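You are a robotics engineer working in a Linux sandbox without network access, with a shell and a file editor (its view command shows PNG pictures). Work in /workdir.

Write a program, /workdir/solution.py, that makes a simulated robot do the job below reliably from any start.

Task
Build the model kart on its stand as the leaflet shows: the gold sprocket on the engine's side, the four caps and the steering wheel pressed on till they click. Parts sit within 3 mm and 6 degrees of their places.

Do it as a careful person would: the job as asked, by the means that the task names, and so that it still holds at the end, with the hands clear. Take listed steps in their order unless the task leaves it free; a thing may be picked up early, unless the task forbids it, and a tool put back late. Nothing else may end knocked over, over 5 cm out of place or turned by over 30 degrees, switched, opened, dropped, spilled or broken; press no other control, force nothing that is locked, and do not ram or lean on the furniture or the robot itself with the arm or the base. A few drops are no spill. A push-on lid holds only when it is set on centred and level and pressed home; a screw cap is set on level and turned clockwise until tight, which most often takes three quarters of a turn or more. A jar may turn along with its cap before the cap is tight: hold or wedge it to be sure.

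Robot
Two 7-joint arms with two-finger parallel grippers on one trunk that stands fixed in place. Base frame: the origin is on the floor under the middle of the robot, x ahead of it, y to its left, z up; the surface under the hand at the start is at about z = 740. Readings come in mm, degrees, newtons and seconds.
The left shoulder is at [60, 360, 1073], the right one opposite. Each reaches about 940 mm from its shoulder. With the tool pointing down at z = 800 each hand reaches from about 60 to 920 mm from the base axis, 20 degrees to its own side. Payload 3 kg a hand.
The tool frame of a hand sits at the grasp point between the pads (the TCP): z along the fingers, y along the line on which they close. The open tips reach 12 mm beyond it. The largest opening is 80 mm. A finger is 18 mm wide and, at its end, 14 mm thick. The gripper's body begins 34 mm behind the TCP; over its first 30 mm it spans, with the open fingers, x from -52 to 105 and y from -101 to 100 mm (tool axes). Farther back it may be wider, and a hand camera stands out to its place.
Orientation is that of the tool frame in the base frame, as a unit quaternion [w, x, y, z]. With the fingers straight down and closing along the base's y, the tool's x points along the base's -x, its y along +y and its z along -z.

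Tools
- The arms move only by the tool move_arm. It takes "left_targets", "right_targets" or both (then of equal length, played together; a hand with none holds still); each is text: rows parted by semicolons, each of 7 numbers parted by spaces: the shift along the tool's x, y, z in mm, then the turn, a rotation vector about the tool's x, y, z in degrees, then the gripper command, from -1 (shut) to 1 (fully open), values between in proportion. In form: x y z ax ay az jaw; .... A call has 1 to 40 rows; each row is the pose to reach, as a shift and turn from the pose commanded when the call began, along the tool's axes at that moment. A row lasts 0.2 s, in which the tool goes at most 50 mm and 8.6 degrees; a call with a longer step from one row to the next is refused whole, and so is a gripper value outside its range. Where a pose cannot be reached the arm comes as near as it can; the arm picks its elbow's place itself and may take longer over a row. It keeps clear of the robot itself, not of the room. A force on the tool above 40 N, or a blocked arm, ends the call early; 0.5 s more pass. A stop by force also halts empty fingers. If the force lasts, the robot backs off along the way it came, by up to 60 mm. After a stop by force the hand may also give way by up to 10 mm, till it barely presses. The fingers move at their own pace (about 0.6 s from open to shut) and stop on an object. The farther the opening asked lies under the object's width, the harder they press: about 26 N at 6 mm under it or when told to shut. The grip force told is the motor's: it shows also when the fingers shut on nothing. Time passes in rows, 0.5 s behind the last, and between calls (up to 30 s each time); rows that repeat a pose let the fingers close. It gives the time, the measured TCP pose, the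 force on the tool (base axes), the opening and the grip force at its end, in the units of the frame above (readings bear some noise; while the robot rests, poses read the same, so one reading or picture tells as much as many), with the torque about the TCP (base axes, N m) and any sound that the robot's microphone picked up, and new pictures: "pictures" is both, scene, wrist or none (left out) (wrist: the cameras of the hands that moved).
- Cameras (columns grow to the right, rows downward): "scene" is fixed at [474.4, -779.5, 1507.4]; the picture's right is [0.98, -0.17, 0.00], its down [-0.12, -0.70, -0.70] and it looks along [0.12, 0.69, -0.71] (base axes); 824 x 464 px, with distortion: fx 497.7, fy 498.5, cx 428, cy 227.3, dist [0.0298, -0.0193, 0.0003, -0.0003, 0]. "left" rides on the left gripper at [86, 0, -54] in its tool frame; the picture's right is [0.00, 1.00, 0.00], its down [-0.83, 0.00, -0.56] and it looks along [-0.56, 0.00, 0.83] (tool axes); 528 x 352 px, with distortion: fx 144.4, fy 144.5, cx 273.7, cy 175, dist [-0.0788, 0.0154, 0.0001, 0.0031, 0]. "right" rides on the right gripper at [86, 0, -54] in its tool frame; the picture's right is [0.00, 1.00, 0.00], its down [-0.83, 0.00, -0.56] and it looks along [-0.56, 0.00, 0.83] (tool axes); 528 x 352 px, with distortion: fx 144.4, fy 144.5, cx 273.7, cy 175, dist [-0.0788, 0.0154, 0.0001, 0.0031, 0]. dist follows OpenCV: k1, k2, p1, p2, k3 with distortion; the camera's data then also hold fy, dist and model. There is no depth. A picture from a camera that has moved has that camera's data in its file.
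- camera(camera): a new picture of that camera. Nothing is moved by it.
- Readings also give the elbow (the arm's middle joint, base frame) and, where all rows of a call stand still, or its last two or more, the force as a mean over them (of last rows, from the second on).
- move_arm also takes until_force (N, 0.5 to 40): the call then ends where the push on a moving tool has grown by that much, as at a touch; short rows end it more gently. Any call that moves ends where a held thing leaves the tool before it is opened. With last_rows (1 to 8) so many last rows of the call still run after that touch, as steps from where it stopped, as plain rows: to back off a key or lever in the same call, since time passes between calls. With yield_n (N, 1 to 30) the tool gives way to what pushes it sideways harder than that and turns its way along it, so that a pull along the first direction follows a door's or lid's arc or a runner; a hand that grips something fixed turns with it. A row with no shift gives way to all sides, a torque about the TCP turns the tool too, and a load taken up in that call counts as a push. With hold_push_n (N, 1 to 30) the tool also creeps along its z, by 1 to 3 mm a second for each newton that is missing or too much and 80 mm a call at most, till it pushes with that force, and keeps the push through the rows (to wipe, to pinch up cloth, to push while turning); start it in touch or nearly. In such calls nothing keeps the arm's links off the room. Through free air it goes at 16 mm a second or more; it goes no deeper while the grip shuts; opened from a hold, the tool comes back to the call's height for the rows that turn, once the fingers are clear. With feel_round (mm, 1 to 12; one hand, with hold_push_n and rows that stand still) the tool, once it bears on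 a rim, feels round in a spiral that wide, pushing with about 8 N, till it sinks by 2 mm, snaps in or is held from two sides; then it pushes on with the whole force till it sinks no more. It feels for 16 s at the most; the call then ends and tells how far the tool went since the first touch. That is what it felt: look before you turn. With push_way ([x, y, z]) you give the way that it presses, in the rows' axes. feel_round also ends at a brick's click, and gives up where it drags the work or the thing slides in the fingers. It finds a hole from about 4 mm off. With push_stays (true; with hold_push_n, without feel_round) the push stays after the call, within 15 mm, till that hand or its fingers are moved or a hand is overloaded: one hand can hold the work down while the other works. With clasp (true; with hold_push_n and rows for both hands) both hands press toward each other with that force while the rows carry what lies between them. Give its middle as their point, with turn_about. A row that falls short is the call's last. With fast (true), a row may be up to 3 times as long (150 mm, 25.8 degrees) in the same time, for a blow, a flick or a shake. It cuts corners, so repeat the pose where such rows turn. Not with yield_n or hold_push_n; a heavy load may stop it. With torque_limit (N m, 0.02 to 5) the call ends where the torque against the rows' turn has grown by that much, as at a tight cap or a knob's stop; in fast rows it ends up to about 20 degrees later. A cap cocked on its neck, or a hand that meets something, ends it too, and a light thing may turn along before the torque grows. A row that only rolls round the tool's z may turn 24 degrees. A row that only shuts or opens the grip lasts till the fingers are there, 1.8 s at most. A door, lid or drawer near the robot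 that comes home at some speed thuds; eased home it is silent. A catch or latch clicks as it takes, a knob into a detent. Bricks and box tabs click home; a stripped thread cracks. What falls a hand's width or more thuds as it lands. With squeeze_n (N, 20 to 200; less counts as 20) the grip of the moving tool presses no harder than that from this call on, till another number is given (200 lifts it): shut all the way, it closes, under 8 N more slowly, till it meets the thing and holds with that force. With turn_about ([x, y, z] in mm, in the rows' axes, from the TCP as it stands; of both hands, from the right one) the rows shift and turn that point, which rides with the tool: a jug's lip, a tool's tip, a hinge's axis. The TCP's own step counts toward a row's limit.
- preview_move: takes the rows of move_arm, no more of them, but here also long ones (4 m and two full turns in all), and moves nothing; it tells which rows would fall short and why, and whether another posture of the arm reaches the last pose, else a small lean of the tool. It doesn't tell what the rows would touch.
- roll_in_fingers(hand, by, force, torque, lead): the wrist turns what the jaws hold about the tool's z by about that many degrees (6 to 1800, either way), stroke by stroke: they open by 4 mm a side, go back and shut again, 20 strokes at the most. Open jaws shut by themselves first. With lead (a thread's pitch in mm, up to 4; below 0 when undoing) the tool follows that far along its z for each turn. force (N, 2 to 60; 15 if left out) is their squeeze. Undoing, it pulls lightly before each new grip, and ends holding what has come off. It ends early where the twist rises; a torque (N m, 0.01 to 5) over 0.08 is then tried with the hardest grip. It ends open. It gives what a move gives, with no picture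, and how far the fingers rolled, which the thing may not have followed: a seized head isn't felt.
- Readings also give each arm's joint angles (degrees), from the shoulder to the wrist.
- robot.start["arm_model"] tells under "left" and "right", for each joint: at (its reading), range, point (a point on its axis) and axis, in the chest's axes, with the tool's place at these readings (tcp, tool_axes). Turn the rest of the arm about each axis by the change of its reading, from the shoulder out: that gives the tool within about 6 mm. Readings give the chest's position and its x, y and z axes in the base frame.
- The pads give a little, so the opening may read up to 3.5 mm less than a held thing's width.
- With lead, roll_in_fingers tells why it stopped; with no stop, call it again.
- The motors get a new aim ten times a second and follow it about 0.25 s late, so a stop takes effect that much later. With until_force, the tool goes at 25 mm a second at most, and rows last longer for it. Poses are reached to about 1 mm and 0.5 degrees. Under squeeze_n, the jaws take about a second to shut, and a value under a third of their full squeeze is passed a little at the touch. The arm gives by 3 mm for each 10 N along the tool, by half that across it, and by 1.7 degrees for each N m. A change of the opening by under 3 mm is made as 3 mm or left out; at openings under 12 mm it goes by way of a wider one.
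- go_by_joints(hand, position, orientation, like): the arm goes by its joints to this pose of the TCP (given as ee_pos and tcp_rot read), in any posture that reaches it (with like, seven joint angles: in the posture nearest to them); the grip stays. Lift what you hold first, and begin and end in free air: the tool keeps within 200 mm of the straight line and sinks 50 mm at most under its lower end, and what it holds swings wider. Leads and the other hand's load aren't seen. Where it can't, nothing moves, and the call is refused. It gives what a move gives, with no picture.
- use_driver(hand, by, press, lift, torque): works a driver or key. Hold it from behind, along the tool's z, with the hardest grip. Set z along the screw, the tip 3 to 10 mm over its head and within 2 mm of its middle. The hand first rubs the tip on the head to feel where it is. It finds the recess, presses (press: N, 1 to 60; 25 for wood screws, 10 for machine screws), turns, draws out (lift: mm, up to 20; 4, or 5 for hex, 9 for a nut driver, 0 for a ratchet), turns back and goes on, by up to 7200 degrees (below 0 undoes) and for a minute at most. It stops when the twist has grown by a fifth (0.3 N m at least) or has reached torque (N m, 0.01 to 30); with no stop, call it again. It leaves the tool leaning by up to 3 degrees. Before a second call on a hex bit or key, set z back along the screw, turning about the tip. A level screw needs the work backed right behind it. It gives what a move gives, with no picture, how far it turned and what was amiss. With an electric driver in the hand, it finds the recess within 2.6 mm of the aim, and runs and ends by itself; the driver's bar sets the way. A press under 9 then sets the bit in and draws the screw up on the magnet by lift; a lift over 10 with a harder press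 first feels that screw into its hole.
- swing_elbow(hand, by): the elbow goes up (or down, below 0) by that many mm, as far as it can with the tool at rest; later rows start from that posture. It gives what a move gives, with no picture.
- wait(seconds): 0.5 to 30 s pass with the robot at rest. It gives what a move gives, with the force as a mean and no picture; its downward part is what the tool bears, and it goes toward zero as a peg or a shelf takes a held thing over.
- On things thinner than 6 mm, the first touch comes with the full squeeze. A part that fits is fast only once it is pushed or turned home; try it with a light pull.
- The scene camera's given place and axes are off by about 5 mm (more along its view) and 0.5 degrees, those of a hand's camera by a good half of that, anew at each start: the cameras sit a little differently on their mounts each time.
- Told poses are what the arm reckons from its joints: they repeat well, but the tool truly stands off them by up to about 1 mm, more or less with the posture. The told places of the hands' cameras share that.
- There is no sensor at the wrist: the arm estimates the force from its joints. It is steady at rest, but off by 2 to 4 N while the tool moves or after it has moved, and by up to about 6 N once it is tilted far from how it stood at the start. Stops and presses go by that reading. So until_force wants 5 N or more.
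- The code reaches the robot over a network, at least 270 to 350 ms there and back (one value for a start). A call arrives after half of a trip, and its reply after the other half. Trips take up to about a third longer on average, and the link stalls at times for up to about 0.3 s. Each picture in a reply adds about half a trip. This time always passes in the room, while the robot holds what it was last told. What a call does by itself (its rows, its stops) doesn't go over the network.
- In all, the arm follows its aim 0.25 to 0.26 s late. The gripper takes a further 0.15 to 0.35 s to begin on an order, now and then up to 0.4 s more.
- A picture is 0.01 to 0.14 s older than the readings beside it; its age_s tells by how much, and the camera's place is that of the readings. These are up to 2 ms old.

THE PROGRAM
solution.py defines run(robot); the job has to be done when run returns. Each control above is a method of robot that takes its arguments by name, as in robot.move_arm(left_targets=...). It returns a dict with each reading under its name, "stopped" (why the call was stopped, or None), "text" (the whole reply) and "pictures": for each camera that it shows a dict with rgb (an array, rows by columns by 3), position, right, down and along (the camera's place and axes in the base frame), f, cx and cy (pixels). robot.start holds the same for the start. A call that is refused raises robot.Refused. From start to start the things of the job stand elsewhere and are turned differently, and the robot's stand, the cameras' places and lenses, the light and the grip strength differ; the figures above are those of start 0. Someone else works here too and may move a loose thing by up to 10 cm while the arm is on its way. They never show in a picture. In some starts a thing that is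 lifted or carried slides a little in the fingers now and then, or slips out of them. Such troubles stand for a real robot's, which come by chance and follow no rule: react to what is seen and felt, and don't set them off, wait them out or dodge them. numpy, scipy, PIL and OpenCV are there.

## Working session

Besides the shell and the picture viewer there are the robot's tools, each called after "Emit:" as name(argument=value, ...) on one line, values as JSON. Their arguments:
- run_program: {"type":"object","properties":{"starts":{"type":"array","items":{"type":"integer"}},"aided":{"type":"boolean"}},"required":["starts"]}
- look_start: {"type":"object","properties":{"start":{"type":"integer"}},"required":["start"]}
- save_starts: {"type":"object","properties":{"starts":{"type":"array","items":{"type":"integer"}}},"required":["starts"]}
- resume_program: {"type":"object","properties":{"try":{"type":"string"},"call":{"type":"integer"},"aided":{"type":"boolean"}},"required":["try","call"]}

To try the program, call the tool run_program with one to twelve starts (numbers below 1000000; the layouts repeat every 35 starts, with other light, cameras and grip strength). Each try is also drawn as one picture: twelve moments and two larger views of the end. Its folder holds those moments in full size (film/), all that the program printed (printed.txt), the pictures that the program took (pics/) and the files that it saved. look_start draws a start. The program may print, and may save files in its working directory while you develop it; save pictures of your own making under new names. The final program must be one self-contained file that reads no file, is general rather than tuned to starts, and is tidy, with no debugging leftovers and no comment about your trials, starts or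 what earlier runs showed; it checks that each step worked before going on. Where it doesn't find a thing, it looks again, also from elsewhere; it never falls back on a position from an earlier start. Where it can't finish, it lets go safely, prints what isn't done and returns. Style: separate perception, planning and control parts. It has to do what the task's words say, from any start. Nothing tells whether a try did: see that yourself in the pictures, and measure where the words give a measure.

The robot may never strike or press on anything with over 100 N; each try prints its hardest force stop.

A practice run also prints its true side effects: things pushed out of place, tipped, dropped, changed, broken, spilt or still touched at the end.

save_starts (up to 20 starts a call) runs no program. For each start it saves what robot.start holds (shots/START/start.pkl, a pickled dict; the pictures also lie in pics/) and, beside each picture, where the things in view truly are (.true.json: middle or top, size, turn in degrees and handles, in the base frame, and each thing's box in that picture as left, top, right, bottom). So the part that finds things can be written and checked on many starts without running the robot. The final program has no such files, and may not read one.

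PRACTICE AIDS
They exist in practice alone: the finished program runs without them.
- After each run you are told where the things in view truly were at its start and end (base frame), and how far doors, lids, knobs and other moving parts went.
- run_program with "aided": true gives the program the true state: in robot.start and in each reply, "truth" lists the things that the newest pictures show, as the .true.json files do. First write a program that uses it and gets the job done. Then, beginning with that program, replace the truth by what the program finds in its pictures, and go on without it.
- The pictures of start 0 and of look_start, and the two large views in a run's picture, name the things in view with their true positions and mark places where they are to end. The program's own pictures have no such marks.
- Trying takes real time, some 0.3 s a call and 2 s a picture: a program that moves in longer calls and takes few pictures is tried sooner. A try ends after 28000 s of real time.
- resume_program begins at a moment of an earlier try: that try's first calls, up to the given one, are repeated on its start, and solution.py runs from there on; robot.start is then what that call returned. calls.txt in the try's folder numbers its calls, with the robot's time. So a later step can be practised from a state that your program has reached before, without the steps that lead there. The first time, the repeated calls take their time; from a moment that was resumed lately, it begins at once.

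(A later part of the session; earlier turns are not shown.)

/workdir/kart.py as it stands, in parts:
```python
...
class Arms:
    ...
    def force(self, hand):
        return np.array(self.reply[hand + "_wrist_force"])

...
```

```bash
cd /workdir && sed -n '/^survey/,$p' runs/013_start35/log.txt | head -125 | cut -c1-210
```

```text
survey [695.0 33.8 767.9 | -0.0 -0.0 -90.0] [('silencer', np.float64(0.96), 0), ('axle cap', np.float64(1.42), 26)] missing []
== checkpoint 50 fitted 0 real 78 cpu 18 MB 342
===== rear axle
   #51 t102 move r 29r  -> [431.0, -501.6, 1048.2] F[0.7, 0.0, -0.4] w80.0  {"right joints allow a turn about the tool's z of": [190.0, -230.0]}
   #52 t106 move l 15r  -> [778.3, 295.2, 839.5] F[-0.8, 0.9, 0.9] w80.0  {"left joints allow a turn about the tool's z of": [240.0, -130.0]}
   #53 pic l
   #54 t108 move l 4r  -> [779.3, 177.7, 840.3] F[-0.2, -0.7, 0.4] w80.0  {"left joints allow a turn about the tool's z of": [250.0, -120.0]}
   #55 pic l
examine rear axle (np.float64(1.3), array([0.6, 0.1]), 'at 743.4 235.0 770.9 yaw -90 tilt 0 TRUE  axle [-0.4  0.  -0.9] yaw -90.0 tilt 0')
plan rear axle ('left', True, np.float64(1.5), np.float64(12.160956006773631), np.float64(26.16095600677363), np.float64(19.16095600677363), '[743.4 235.0 774.3 | -0.2 -180.0 0.0]', '[0.0 0.0 3.4 | 127.3 -127.3
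   #56 t111 move l 3r  -> [743.5, 233.5, 800.6] F[-2.0, 2.3, 0.8] w26.1  {"left joints allow a turn about the tool's z of": [250.0, -130.0]}
   #57 pic l
confirm [-0.1 0.0 -0.2 | 0.3 -0.4 0.1] 0.61 [-0.0 0.0 -0.0 | 0.0 0.0 0.0] 0.54 at 743.5 235.0 770.8 yaw -90 tilt 0 TRUE  axle [-0.5 -0.  -0.8] yaw -90.0 tilt 0
   #58 t113 move l 6r {'until_force': 7.0} -> [743.3, 234.7, 772.3] F[-1.5, 1.8, 1.7] w26.1  {"left joints allow a turn about the tool's z of": [250.0, -130.0]}
   #59 t114 move l 1r {'until_force': 7.0} -> [743.0, 234.8, 774.4] F[-1.5, 2.2, 1.3] w26.1  {"left joints allow a turn about the tool's z of": [250.0, -130.0]}
   #60 t116 move l 1r  -> [743.3, 235.7, 774.4] F[-1.6, 2.0, 2.0] w12.1  {'left_mean force': [-1.89, 2.06, 2.34], 'right_mean force': [-0.38, -0.82, -0.74], "left joints allow a turn about the tool's z of": [25
grip 12.1 12.160956006773631 [-0.2 -0.7 0.2 | 0.1 0.3 -0.4]
   #61 t117 move l 3r  -> [743.4, 235.0, 799.2] F[-1.6, 2.3, 0.0] w12.1  {"left joints allow a turn about the tool's z of": [250.0, -130.0]}
   #62 t118 move l 1r  -> [743.2, 235.0, 813.2] F[-1.4, 1.6, -0.1] w12.1  {"left joints allow a turn about the tool's z of": [250.0, -130.0]}
   #63 pic l
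in hand [-0.5 0.2 -0.8 | -0.0 0.3 -0.3] 0.7 710 at 743.8 235.2 810.4 yaw -90 tilt 0 TRUE  axle [ 0.2 -0.2 -1.4] yaw -90.0 tilt 3
   #64 t121 move l 5r  -> [695.5, 114.6, 810.6] F[-3.2, 0.3, 0.7] w12.1  {"left joints allow a turn about the tool's z of": [260.0, -120.0]}
   #65 t122 move l 3r {'until_force': 7.0} -> [694.7, 114.5, 799.8] F[-1.4, 0.1, 1.1] w12.1  {"left joints allow a turn about the tool's z of": [260.0, -120.0]}
   #66 pic l
in hand [0.3 0.2 0.3 | -0.1 -0.0 0.2] 0.53 703 at 695.1 114.9 796.6 yaw -90 tilt 0 TRUE  axle [-0.1  0.1 -1.6] yaw -90.0 tilt 3
aim [0.4 0.3 -1.7 | -0.0 0.1 -0.3] chassis [-0.6 -0.1 0.8 | 0.1 0.1 0.1]
   #67 t124 move l 1r {'until_force': 7.0} -> [694.4, 115.3, 799.6] F[-2.1, 0.2, 0.5] w12.1  {"left joints allow a turn about the tool's z of": [260.0, -120.0]}
ready [-0.4 0.0 14.6 | -0.0 0.1 0.1]
   #68 t125 move l 1r {'until_force': 7.0} -> [694.4, 115.3, 799.5] F[-2.0, 0.1, 0.6] w12.1  {"left joints allow a turn about the tool's z of": [260.0, -120.0]}
ready [-0.4 0.0 14.5 | -0.0 0.1 0.1]
   #69 t129 move l 19r {'until_force': 7.0} -> [694.5, 114.0, 785.5] F[-2.5, 2.1, 3.1] w12.1 stopped in row 18 (left hand): the force on t {"left joints allow a turn about the tool's z of": [260.0, -120.0], 'st
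down [0.9 0.1 0.5 | -0.0 0.1 0.0] [-2.5  2.1  3.1]
   #70 t131 move l 1r  -> [694.5, 114.0, 785.5] F[-2.6, 1.6, 2.8] w18.7  {'left_mean force': [-2.64, 1.74, 2.95], 'right_mean force': [0.25, -0.72, 0.16], "left joints allow a turn about the tool's z of": [260.
   #71 t132 move l 4r  -> [693.8, 114.5, 810.2] F[-1.9, 0.7, 0.3] w18.7  {"left joints allow a turn about the tool's z of": [260.0, -120.0]}
   #72 pic l
after [0.6 0.2 0.1 | 0.1 -0.7 -0.0] 0.56 at 695.0 114.7 781.9 yaw -90 tilt 1 TRUE  axle [ 0.   0.3 -0.9] yaw -90.0 tilt 11
   #73 t134 move l 1r  -> [695.3, 114.7, 809.8] F[-2.5, 0.3, 1.0] w18.7  {"left joints allow a turn about the tool's z of": [260.0, -120.0]}
== checkpoint 73 fitted 1 real 123 cpu 20 MB 342
===== axle cap
   #74 t141 move l 22r  -> [564.9, 355.3, 826.7] F[-2.7, 1.1, -0.1] w79.6  {"left joints allow a turn about the tool's z of": [100.0, -310.0]}
   #75 pic l
   #76 t144 move l 4r  -> [505.3, 458.0, 827.3] F[0.1, 0.2, -0.8] w79.6  {"left joints allow a turn about the tool's z of": [90.0, -280.0]}
   #77 pic l
examine axle cap (np.float64(1.81), array([0.3, 0.3]), 'at 564.4 424.2 757.8 yaw 103 tilt 0')
plan axle cap ('left', True, np.float64(1.4), np.float64(30.001111665580538), np.float64(44.00111166558054), np.float64(41.00111166558054), '[564.4 424.2 766.2 | -178.9 -20.0 0.0]', '[-0.0 -0.0 14.9 | -127.3 12
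   #78 t147 move l 4r  -> [563.7, 424.3, 790.9] F[-1.8, 0.4, 1.0] w43.7  {"left joints allow a turn about the tool's z of": [80.0, -340.0]}
   #79 pic l
confirm [0.1 0.4 0.3 | 0.0 -0.1 -0.0] 0.85 [0.0 0.1 0.1 | -0.0 0.0 -0.1] 0.85 at 564.5 424.2 757.9 yaw -77 tilt 0
   #80 t150 move l 5r {'until_force': 7.0} -> [564.3, 424.9, 765.5] F[-0.8, 0.6, 0.3] w43.7  {"left joints allow a turn about the tool's z of": [80.0, -340.0]}
   #81 t151 move l 1r {'until_force': 7.0} -> [564.0, 424.3, 767.0] F[-1.0, 1.1, 0.1] w43.7  {"left joints allow a turn about the tool's z of": [80.0, -340.0]}
   #82 t152 move l 1r  -> [564.1, 424.4, 766.9] F[-0.8, 1.0, 0.0] w29.6  {'left_mean force': [-0.88, 0.99, 0.02], 'right_mean force': [-0.15, -1.55, 0.55], "left joints allow a turn about the tool's z of": [80.
grip 29.6 30.001111665580538 [0.3 0.3 0.6 | 0.0 -0.1 0.0]
   #83 t154 move l 3r  -> [564.5, 423.6, 791.5] F[-2.1, 1.2, -0.7] w29.6  {"left joints allow a turn about the tool's z of": [80.0, -340.0]}
   #84 t155 move l 1r  -> [564.1, 424.4, 805.8] F[-2.4, 1.9, 0.5] w29.6  {"left joints allow a turn about the tool's z of": [80.0, -330.0]}
   #85 pic l
in hand [-0.8 -0.0 0.0 | -0.1 0.3 0.1] 0.73 82 at 563.7 424.3 796.8 yaw -77 tilt 0
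   #86 t161 move l 25r  -> [742.3, 114.5, 823.2] F[-1.0, 1.1, 1.1] w29.6  {"left joints allow a turn about the tool's z of": [250.0, -120.0]}
   #87 t163 move l 3r {'until_force': 7.0} -> [740.6, 115.2, 812.0] F[-1.2, 0.9, 3.3] w29.6  {"left joints allow a turn about the tool's z of": [250.0, -120.0]}
   #88 pic l
in hand [-0.6 0.1 -0.7 | -0.1 -1.4 -0.0] 0.65 82 at 741.8 115.3 803.7 yaw 90 tilt 1
aim [0.4 -1.2 -0.4 | -1.1 0.2 0.0] chassis [0.0 0.2 0.9 | 0.2 0.2 0.2]
   #89 t164 move l 1r {'until_force': 7.0} -> [739.6, 114.7, 810.5] F[-1.1, 1.8, 2.5] w29.6  {"left joints allow a turn about the tool's z of": [250.0, -120.0]}
ready [-0.1 0.1 9.4 | 0.1 0.1 -0.0]
   #90 t165 move l 1r {'until_force': 7.0} -> [739.7, 114.7, 810.6] F[-1.0, 2.0, 2.7] w29.6  {"left joints allow a turn about the tool's z of": [250.0, -120.0]}
ready [-0.1 0.0 9.5 | 0.1 0.1 -0.0]
   #91 t169 move l 14r {'until_force': 7.0} -> [740.7, 114.5, 802.5] F[-1.4, 1.6, 2.4] w29.6 stopped in row 14 (left hand): the force on t {"left joints allow a turn about the tool's z of": [250.0, -120.0], 'st
down [-0.2 -1.0 1.4 | -0.1 -0.2 -0.1] [-1.4  1.6  2.4]
   #92 t173 move l 14r {'until_force': 28} -> [740.3, 114.5, 801.2] F[-7.4, 3.7, 23.5] w29.6  {"left joints allow a turn about the tool's z of": [250.0, -120.0], 'heard': 'snap'}
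pressed [-0.3 -0.7 0.1 | -0.5 0.1 -0.1] [-7.4  3.7 23.5] 0
   #93 t175 move l 1r  -> [740.2, 114.7, 801.2] F[-1.4, 0.9, 2.0] w40.6  {'left_mean force': [-1.44, 1.02, 2.28], 'right_mean force': [-0.44, -1.12, 0.3], "left joints allow a turn about the tool's z of": [250.
   #94 t176 move l 4r  -> [738.9, 115.1, 813.6] F[-3.0, 1.3, 2.1] w40.6  {"left joints allow a turn about the tool's z of": [250.0, -120.0]}
   #95 pic l
after [0.2 -0.6 0.3 | -0.6 0.0 -0.2] 0.61 at 741.3 115.1 793.1 yaw 90 tilt 1
   #96 t178 move l 1r  -> [740.7, 114.9, 825.0] F[-2.2, 0.3, 1.3] w40.6  {"left joints allow a turn about the tool's z of": [250.0, -120.0]}
== checkpoint 96 fitted 2 real 175 cpu 23 MB 342
===== axle cap
   #97 t183 move l 18r  -> [430.3, 500.3, 1050.2] F[-0.4, -0.4, 1.0] w79.6  {"left joints allow a turn about the tool's z of": [240.0, -190.0]}
   #98 t191 move r 34r  -> [520.6, -50.4, 823.4] F[-0.5, -1.3, 1.2] w80.0  {"right joints allow a turn about the tool's z of": [330.0, -70.0]}
   #99 pic r
   #100 t193 move r 4r  -> [460.9, 52.2, 822.8] F[-0.8, -1.9, 0.7] w80.0  {"right joints allow a turn about the tool's z of": [320.0, -80.0]}
   #101 pic r
examine axle cap (np.float64(1.49), array([0.8, 3.6]), 'at 520.5 18.1 752.7 yaw -34 tilt 26 TRUE e cap [0.5 0.9 0.3] yaw 146.0 tilt 26')
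   #102 t200 move r 26r  -> [520.9, 86.7, 822.8] F[-0.6, -0.4, 0.5] w80.0  {"right joints allow a turn about the tool's z of": [140.0, -250.0]}
   #103 pic r
   #104 t202 move r 4r  -> [580.4, -16.2, 822.6] F[-0.6, 0.5, 1.9] w80.0  {"right joints allow a turn about the tool's z of": [150.0, -240.0]}
   #105 pic r
examine axle cap (np.float64(1.46), array([0.3, 1.6]), 'at 520.4 18.3 752.9 yaw -34 tilt 27 TRUE e cap [0.6 0.7 0.1] yaw 146.0 tilt 26')
plan axle cap ('right', True, np.float64(4.3), np.float64(30.000761928102293), np.float64(38.00076192810229), np.float64(41.00076192810229), '[517.2 23.5 766.1 | 140.0 74.0 14.1]', '[-0.0 -5.9 19.8 | -119.3 119
   #106 t210 move r 29r  -> [516.9, 23.5, 790.9] F[-0.7, 0.3, 1.3] w37.8  {"right joints allow a turn about the tool's z of": [340.0, -60.0]}
   #107 pic r
confirm [0.4 0.1 -0.1 | 0.3 0.9 -0.0] 0.67 [0.0 0.0 -0.1 | 0.4 0.4 -0.2] 0.67 at 520.5 18.3 752.9 yaw -34 tilt 27 TRUE e cap [0.5 0.7 0.1] yaw 146.0 tilt 26
   #108 t213 move r 5r {'until_force': 7.0} -> [516.7, 23.0, 766.4] F[0.4, -0.9, 0.9] w37.8  {"right joints allow a turn about the tool's z of": [340.0, -60.0]}
   #109 t214 move r 1r  -> [516.6, 23.0, 766.6] F[0.3, -0.6, 0.6] w28.9  {'left_mean force': [-0.68, 0.79, 1.38], 'right_mean force': [0.36, -0.59, 0.65], "right joints allow a turn about the tool's z of": [340
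grip 28.9 30.000761928102293 [0.7 0.1 0.6 | -0.4 -0.1 0.0]
   #110 t216 move r 3r  -> [517.8, 24.2, 790.5] F[0.4, 0.4, -0.6] w28.9  {"right joints allow a turn about the tool's z of": [340.0, -60.0]}
   #111 t217 move r 1r  -> [516.6, 23.2, 806.4] F[-1.5, 0.9, -0.7] w28.9  {"right joints allow a turn about the tool's z of": [340.0, -60.0]}
   #112 pic r
in hand [-0.1 0.1 0.0 | 0.0 0.0 -0.1] 0.61 93 at 520.5 18.2 792.7 yaw -34 tilt 27 TRUE e cap [0.5 0.8 0.3] yaw 145.0 tilt 26
   #113 t225 move r 34r  -> [642.8, 115.9, 830.4] F[-1.4, -0.1, 0.1] w28.9  {"right joints allow a turn about the tool's z of": [100.0, -280.0]}
   #114 t226 move r 3r {'until_force': 7.0} -> [643.8, 114.1, 817.0] F[0.0, 0.1, 0.6] w28.9  {"right joints allow a turn about the tool's z of": [100.0, -280.0]}
   #115 pic r
in hand [0.7 -0.2 0.3 | 0.1 0.6 0.1] 0.64 96 at 648.5 114.0 802.5 yaw 90 tilt 1 TRUE e cap [ 0.5  0.  -0.5] yaw -90.0 tilt 0
aim [-0.4 0.1 0.0 | 0.8 0.1 -0.4] chassis [0.2 -0.2 -0.5 | 0.1 0.1 0.2]
   #116 t228 move r 1r {'until_force': 7.0} -> [643.6, 114.3, 814.8] F[0.6, -0.1, 0.1] w28.9  {"right joints allow a turn about the tool's z of": [100.0, -280.0]}
ready [-0.1 0.1 9.2 | 0.4 0.0 -0.4]
   #117 t229 move r 1r {'until_force': 7.0} -> [643.3, 114.7, 814.9] F[0.1, 0.8, 0.1] w28.9  {"right joints allow a turn about the tool's z of": [100.0, -280.0]}
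ready [0.4 0.2 9.3 | -0.0 -0.3 0.1]
   #118 t232 move r 14r {'until_force': 7.0} -> [643.6, 114.5, 807.7] F[-0.1, 0.5, 1.4] w28.9 stopped in row 13 (right hand): the force on  {"right joints allow a turn about the tool's z of": [100.0, -280.0], '
down [0.0 -0.1 2.1 | -0.3 0.2 0.2] [-0.1  0.5  1.4]
   #119 t236 move r 15r {'until_force': 28} -> [643.8, 115.0, 806.2] F[-5.8, -3.3, 22.0] w28.9  {"right joints allow a turn about the tool's z of": [100.0, -280.0], 'heard': 'snap'}
pressed [0.6 -0.4 0.6 | -0.5 -0.0 0.1] [-5.8 -3.3 22. ] 0
   #120 t238 move r 1r  -> [644.6, 115.4, 806.0] F[-0.9, 0.9, 0.0] w40.6  {'left_mean force': [-0.89, 1.85, 1.58], 'right_mean force': [-1.21, 0.66, 0.24], "right joints allow a turn about the tool's z of": [10
   #121 t240 move r 4r  -> [643.2, 113.7, 818.2] F[0.7, 0.3, -0.5] w40.6  {"right joints allow a turn about the tool's z of": [100.0, -280.0]}
   #122 pic r
after [0.4 -0.5 0.6 | -0.3 -0.1 -0.5] 0.6 at 648.9 114.8 791.7 yaw 90 tilt 0 TRUE e cap [1.1 0.2 0.3] yaw -90.0 tilt 0
   #123 t241 move r 1r  -> [643.9, 114.9, 829.3] F[0.1, -0.6, -0.2] w40.6  {"right joints allow a turn about the tool's z of": [100.0, -280.0]}
== checkpoint 123 fitted 3 real 237 cpu 25 MB 342
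===== front wheel
   #124 t246 move r 11r  -> [876.2, -203.8, 854.6] F[-0.6, 0.1, 0.9] w79.6  {"right joints allow a turn about the tool's z of": [60.0, -290.0]}
   #125 pic r
   #126 t248 move r 4r  -> [778.7, -262.9, 822.5] F[0.4, -0.8, 1.1] w79.6  {"right joints allow a turn about the tool's z of": [90.0, -310.0]}
   #127 pic r
examine front wheel (np.float64(1.25), array([ 0.6, 24.1]), 'at 829.0 -199.2 767.4 yaw 124 tilt 24 TRUE wheel [0.  0.2 0.6] yaw 125.0 tilt 0')
   #128 t255 move r 26r  -> [743.8, -202.1, 817.3] F[0.7, -0.6, 1.9] w79.6  {"right joints allow a turn about the tool's z of": [260.0, -130.0]}
   #129 pic r
```

```bash
cd /workdir && cat > lg.sh <<'E'
#!/bin/bash
# lg.sh RUNDIR [from-pattern] : log without plain calls
sed -n "/${2:-^survey}/,\$p" runs/$1/log.txt | sed -E 's/np.float64\(([-0-9]*\.[0-9]{1,2})[0-9]*\)/\1/g; s/"(left|right) joints allow[^]]*\],? ?//; s/.(left|right)_mean force.: \[[^]]*\],? ?//g; s/\{\}//; s/(\.[0-9]{2})[0-9]+/\1/g'
E
chmod +x lg.sh; ./lg.sh 013_start35 '#127' | grep -E -v '^   #' | cut -c1-170; ./lg.sh 013_start35 '#127' | grep -E 'stopped|heard' | cut -c1-250
```

```text
examine front wheel (1.25, array([ 0.6, 24.1]), 'at 829.0 -199.2 767.4 yaw 124 tilt 24 TRUE wheel [0.  0.2 0.6] yaw 125.0 tilt 0')
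examine front wheel (1.26, array([ 0.3, 24.1]), 'at 828.9 -199.1 767.7 yaw 125 tilt 0 TRUE wheel [0.1 0.1 0.3] yaw 125.0 tilt 0')
plan front wheel ('right', True, 0.9, 41.20, 55.20, 52.20, '[830.1 -200.8 776.1 | 80.3 153.5 -5.3]', '[-2.1 13.6 15.4 | 179.6 0.0 -11.8]')
confirm [0.2 0.3 0.6 | 0.1 -0.5 -0.5] 0.59 [0.0 0.1 0.3 | -0.1 0.0 -0.1] 0.64 at 828.8 -199.2 767.4 yaw -55 tilt 180 TRUE wheel [0.2 0.2 0.6] yaw 125.0 tilt 0
grip 40.6 41.20 [-1.0 -0.5 -0.2 | 0.1 -0.0 0.3]
in hand [-0.8 -0.3 0.4 | 0.1 1.3 0.2] 0.74 257 at 829.3 -200.4 807.7 yaw -56 tilt 179 TRUE wheel [-0.3  1.4  0.3] yaw 125.0 tilt 0
in hand [0.9 0.6 0.1 | 0.1 0.2 -0.1] 0.61 252 at 756.0 -46.5 804.0 yaw 90 tilt 180 TRUE wheel [ 1.  -0.5  1. ] yaw -90.0 tilt 1
aim [-0.1 -0.5 -0.4 | -0.2 -0.4 -0.2] chassis [0.2 -0.2 -0.1 | -0.1 0.1 0.0]
ready [-0.2 -0.5 -22.7 | 0.1 0.0 -0.1]
ready [0.2 0.5 -23.3 | -0.0 0.0 0.4]
down [0.3 0.4 0.2 | 0.0 -0.0 -0.1] [ 0.  -0.2  1.6]
after [0.0 0.6 -0.3 | 4.2 0.4 0.1] 0.65 at 756.5 -46.4 777.9 yaw 90 tilt 176 TRUE wheel [ 0.5 -0.6  1.1] yaw -90.0 tilt 4
== checkpoint 149 fitted 4 real 278 cpu 28 MB 342
===== front wheel
examine front wheel (1.37, array([0.4, 0.3]), 'at 826.1 -88.5 767.9 yaw -103 tilt 0 TRUE wheel [-0.1  0.5  0.1] yaw -103.0 tilt 0')
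plan front wheel ('right', True, 1.3, 14.00, 28.00, 25.00, '[812.4 -85.3 776.3 | 177.6 -20.7 11.6]', '[0.0 -0.4 15.4 | -123.4 -123.4 -8.1]')
confirm [0.2 -0.1 -1.1 | 2.3 -0.2 -0.1] 0.69 [0.0 -0.1 -0.4 | 0.0 0.0 -0.3] 0.68 at 826.0 -88.6 767.5 yaw -104 tilt 0 TRUE wheel [0.  0.6 0.5] yaw -103.0 tilt 0
grip 13.7 14.00 [-0.0 -0.3 -0.5 | 0.2 0.0 -0.5]
in hand [0.2 0.5 0.3 | -0.2 1.6 0.1] 0.67 242 at 825.6 -88.8 808.9 yaw -103 tilt 1 TRUE wheel [0.4 0.8 0.1] yaw -102.0 tilt 1
in hand [0.6 -0.8 0.3 | 0.5 0.8 -1.1] 0.55 240 at 633.1 -47.9 803.6 yaw 91 tilt 1 TRUE wheel [ 0.9  0.9 -0.6] yaw 91.0 tilt 1
aim [-0.7 -0.4 -0.4 | 0.7 0.5 0.9] chassis [0.8 -0.8 0.3 | 0.1 0.2 -0.0]
ready [0.8 1.0 22.3 | 0.1 -0.2 0.0]
ready [-0.3 -1.0 23.9 | 0.0 -0.2 0.0]
down [0.2 -0.7 -0.1 | -0.1 0.3 0.1] [ 0.4 -0.5  2.1]
after [0.2 -1.2 -0.7 | -0.1 0.2 -0.1] 0.59 at 633.7 -46.8 778.0 yaw 90 tilt 0 TRUE wheel [ 0.3  0.8 -0. ] yaw 90.0 tilt 4
== checkpoint 170 fitted 5 real 315 cpu 30 MB 342
===== kingpin cap
examine kingpin cap (1.47, array([0.3, 1.2]), 'at 723.5 -175.5 756.8 yaw -121 tilt 0 TRUE n cap [ 0.5  0.5 -0.8] yaw 73.0 tilt 0')
plan kingpin cap ('right', True, 1.8, 15.07, 29.07, 26.07, '[723.0 -175.5 766.0 | 1.3 172.5 -0.1]', '[0.1 0.4 15.4 | 139.0 106.7 -9.1]')
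confirm [0.0 -0.2 -0.4 | -0.1 0.3 -0.0] 0.65 [-0.1 0.0 -0.4 | -0.0 0.0 0.0] 0.64 at 723.5 -175.4 756.3 yaw -91 tilt 0 TRUE n cap [ 0.5  0.4 -0.3] yaw 73.0 tilt 0
grip 13.7 15.07 [-0.1 0.1 0.2 | -0.1 -0.3 -0.2]
in hand [-1.1 -0.2 -0.9 | 0.1 -1.6 -0.0] 0.56 42 at 724.9 -176.4 797.9 yaw -90 tilt 2 TRUE n cap [0.1 0.4 1.1] yaw 74.0 tilt 3
in hand [0.1 0.2 0.0 | -0.1 -0.1 -0.0] 0.34 43 at 743.2 -46.7 802.5 yaw 75 tilt 0 TRUE n cap [ 0.8 -0.3  0.5] yaw -121.0 tilt 1
aim [0.5 -0.0 -0.8 | -0.2 0.2 0.4] chassis [0.9 0.1 0.2 | -0.0 0.2 -0.1]
ready [0.6 0.1 9.8 | 0.1 -0.2 0.3]
ready [-1.0 0.2 8.4 | 0.1 -0.2 -0.1]
down [0.6 0.0 1.5 | 0.0 0.3 -0.2] [-0.8 -0.9  2.5]
pressed [0.9 -0.1 0.3 | -0.2 0.0 -0.1] [-9.1 -3.5 21.8] 0
after [0.9 0.3 0.6 | -0.1 0.4 0.1] 0.54 at 743.0 -46.3 792.5 yaw 75 tilt 0 TRUE n cap [1.  1.3 0.5] yaw -121.0 tilt 0
== checkpoint 193 fitted 6 real 346 cpu 32 MB 342
===== kingpin cap
examine kingpin cap (1.51, array([0.5, 0.3]), 'at 771.7 -178.4 756.9 yaw -148 tilt 0')
plan kingpin cap ('right', True, 1.8, 15.07, 49.07, 26.07, '[772.1 -178.3 766.1 | 20.3 -171.4 1.3]', '[0.1 -0.4 15.4 | -105.9 -138.0 -6.9]')
confirm [-0.0 -0.2 -0.5 | 0.0 -0.2 0.0] 0.64 [-0.0 -0.0 -0.3 | 0.0 -0.0 -0.0] 0.63 at 771.6 -178.3 756.6 yaw -77 tilt 0
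grip 14.0 15.07 [-0.5 8.4 0.1 | -0.2 -0.0 -0.5]
in hand [-0.6 -0.2 -0.4 | 0.1 -0.8 0.0] 0.29 43 at 772.9 -178.4 796.7 yaw -77 tilt 1
in hand [-0.1 0.2 -0.2 | -0.1 -0.1 -0.0] 0.43 42 at 646.7 -46.9 803.3 yaw 105 tilt 0
aim [-1.2 1.0 -0.4 | -0.1 -0.2 0.1] chassis [-0.9 -0.2 -0.2 | -0.3 -0.2 0.3]
in hand [0.1 0.2 0.0 | -0.2 -0.1 -0.1] 0.46 44 at 647.3 -45.8 803.5 yaw 105 tilt 1
aim [-0.3 0.0 -0.0 | -0.1 0.5 0.1] chassis [-0.8 -0.3 -0.2 | -0.3 -0.1 0.3]
ready [0.1 -0.1 9.9 | -0.1 0.0 0.1]
ready [0.2 -0.1 8.8 | -0.1 0.2 0.1]
down [0.4 -0.4 0.9 | 0.1 -0.5 -0.3] [-0.8 -0.5  0.7]
pressed [0.5 -3.2 -1.6 | -0.3 -0.2 0.1] [ 1.8  0.5 17.6] 0
after [0.0 0.2 0.8 | 0.1 0.6 0.0] 0.12 at 647.0 -45.5 793.0 yaw 105 tilt 1
== checkpoint 217 fitted 7 real 394 cpu 34 MB 342
===== seat
examine seat (0.99, array([4.4, 0.3]), 'at 847.9 312.7 779.5 yaw -3 tilt 0 TRUE  seat [-0.9  0.3 -0.5] yaw -4.0 tilt 0')
examine seat (1.28, array([0.2, 0.2]), 'at 848.1 312.9 779.5 yaw -3 tilt 0 TRUE  seat [-1.1  0.1 -0.5] yaw -4.0 tilt 0')
plan seat ('left', True, 0.9, 44.40, 58.40, 55.40, '[839.4 313.4 782.9 | 5.1 179.8 -0.0]', '[-13.0 -0.0 32.0 | 0.0 -180.0 -0.0]')
confirm [0.6 -0.2 -0.3 | -0.3 -0.2 -0.4] 0.74 [0.1 -0.0 0.1 | -0.1 -0.1 -0.1] 0.63 at 848.1 312.9 779.6 yaw -3 tilt 0 TRUE  seat [-1.1  0.1 -0.6] yaw -4.0 tilt 0
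grip 44.5 44.40 [0.4 -0.3 -0.2 | -0.1 0.0 0.1]
in hand [-0.4 0.5 -0.4 | 0.1 -0.1 0.8] 0.64 234 at 847.7 313.4 819.1 yaw -4 tilt 1 TRUE  seat [-1.7 -0.4 -0.1] yaw -4.0 tilt 0
in hand [1.2 -0.1 0.4 | 0.0 -0.5 0.1] 0.42 235 at 695.3 70.3 807.1 yaw -90 tilt 0 TRUE  seat [-0.3  0.7 -1.1] yaw -90.0 tilt 0
aim [-0.9 -0.0 -1.2 | -0.1 -0.7 -0.5] chassis [-0.1 0.1 0.3 | -0.2 0.4 0.0]
ready [-0.8 0.6 9.7 | 0.2 -0.2 0.2]
ready [0.6 -0.1 8.9 | 0.2 -0.2 0.0]
down [0.9 0.6 8.3 | 0.1 0.1 -0.5] [-1.7  0.2  0.4]
after [-0.9 0.5 -0.1 | 0.5 1.3 0.3] 0.15 at 695.5 69.2 797.1 yaw -90 tilt 2 TRUE  seat [-1.5 -0.2  6.9] yaw -90.0 tilt 0
== checkpoint 243 fitted 8 real 442 cpu 36 MB 342
END real 447 cpu 36
   #145 t288 move r 28r {'until_force': 7.0} -> [757.2, -45.0, 786.8] F[0.0, -0.2, 1.6] w40.6 stopped in row 28 (right hand): the force on  {'stopped in row 28 (right hand)': "the force on the tool changed by as much as was asked; the commanded pose 
   #166 t326 move r 28r {'until_force': 7.0} -> [648.0, -46.5, 787.1] F[0.4, -0.5, 2.1] w13.7 stopped in row 28 (right hand): the force on  {'stopped in row 28 (right hand)': "the force on the tool changed by as much as was asked; the commanded pose 
   #188 t362 move r 13r {'until_force': 7.0} -> [744.6, -47.0, 801.9] F[-0.8, -0.9, 2.5] w13.7 stopped in row 13 (right hand): the force on  {'stopped in row 13 (right hand)': "the force on the tool changed by as much as was asked; the commanded pose
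   #189 t365 move r 14r {'until_force': 28} -> [744.7, -46.8, 800.7] F[-9.1, -3.5, 21.8] w13.7  {'heard': 'snap'}
   #212 t405 move r 13r {'until_force': 7.0} -> [648.3, -44.8, 802.1] F[-0.8, -0.5, 0.7] w14.0 stopped in row 13 (right hand): the force on  {'stopped in row 13 (right hand)': "the force on the tool changed by as much as was asked; the commanded pose
   #239 t464 move l 13r {'until_force': 7.0} -> [695.6, 75.4, 808.5] F[-1.7, 0.2, 0.4] w44.5 stopped in row 6 (left hand): the force on th {'stopped in row 6 (left hand)': "the force on the tool changed by as much as was asked; the commanded pose now
```

```bash
cd /workdir && grep '#239' runs/013_start35/log.txt | cut -c230-700; ls runs/013_start35 runs/013_start35/film; ls runs/013_start35/pics | tail -4; du -sh runs/013_start35; df -h /workdir | tail -1
```

```text
t hand)': "the force on the tool changed by as much as was asked; the commanded pose now lies on the row's line, as far along as the tool got"}
runs/013_start35:
calls.txt
film
film.png
log.txt
pics
printed.txt
solution.py
state123.pkl
state149.pkl
state170.pkl
state193.pkl
state217.pkl
state243.pkl
state50.pkl
state73.pkl
state96.pkl

runs/013_start35/film:
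00_0s.png
01_24s.png
02_45s.png
03_70s.png
04_108s.png
05_141s.png
06_173s.png
07_225s.png
08_270s.png
09_343s.png
10_405s.png
11_475s.png
273_left.json
273_left.png
279_left.json
279_left.png
24M	runs/013_start35
/dev/vda        252G  2.3G   79G   3% /
```

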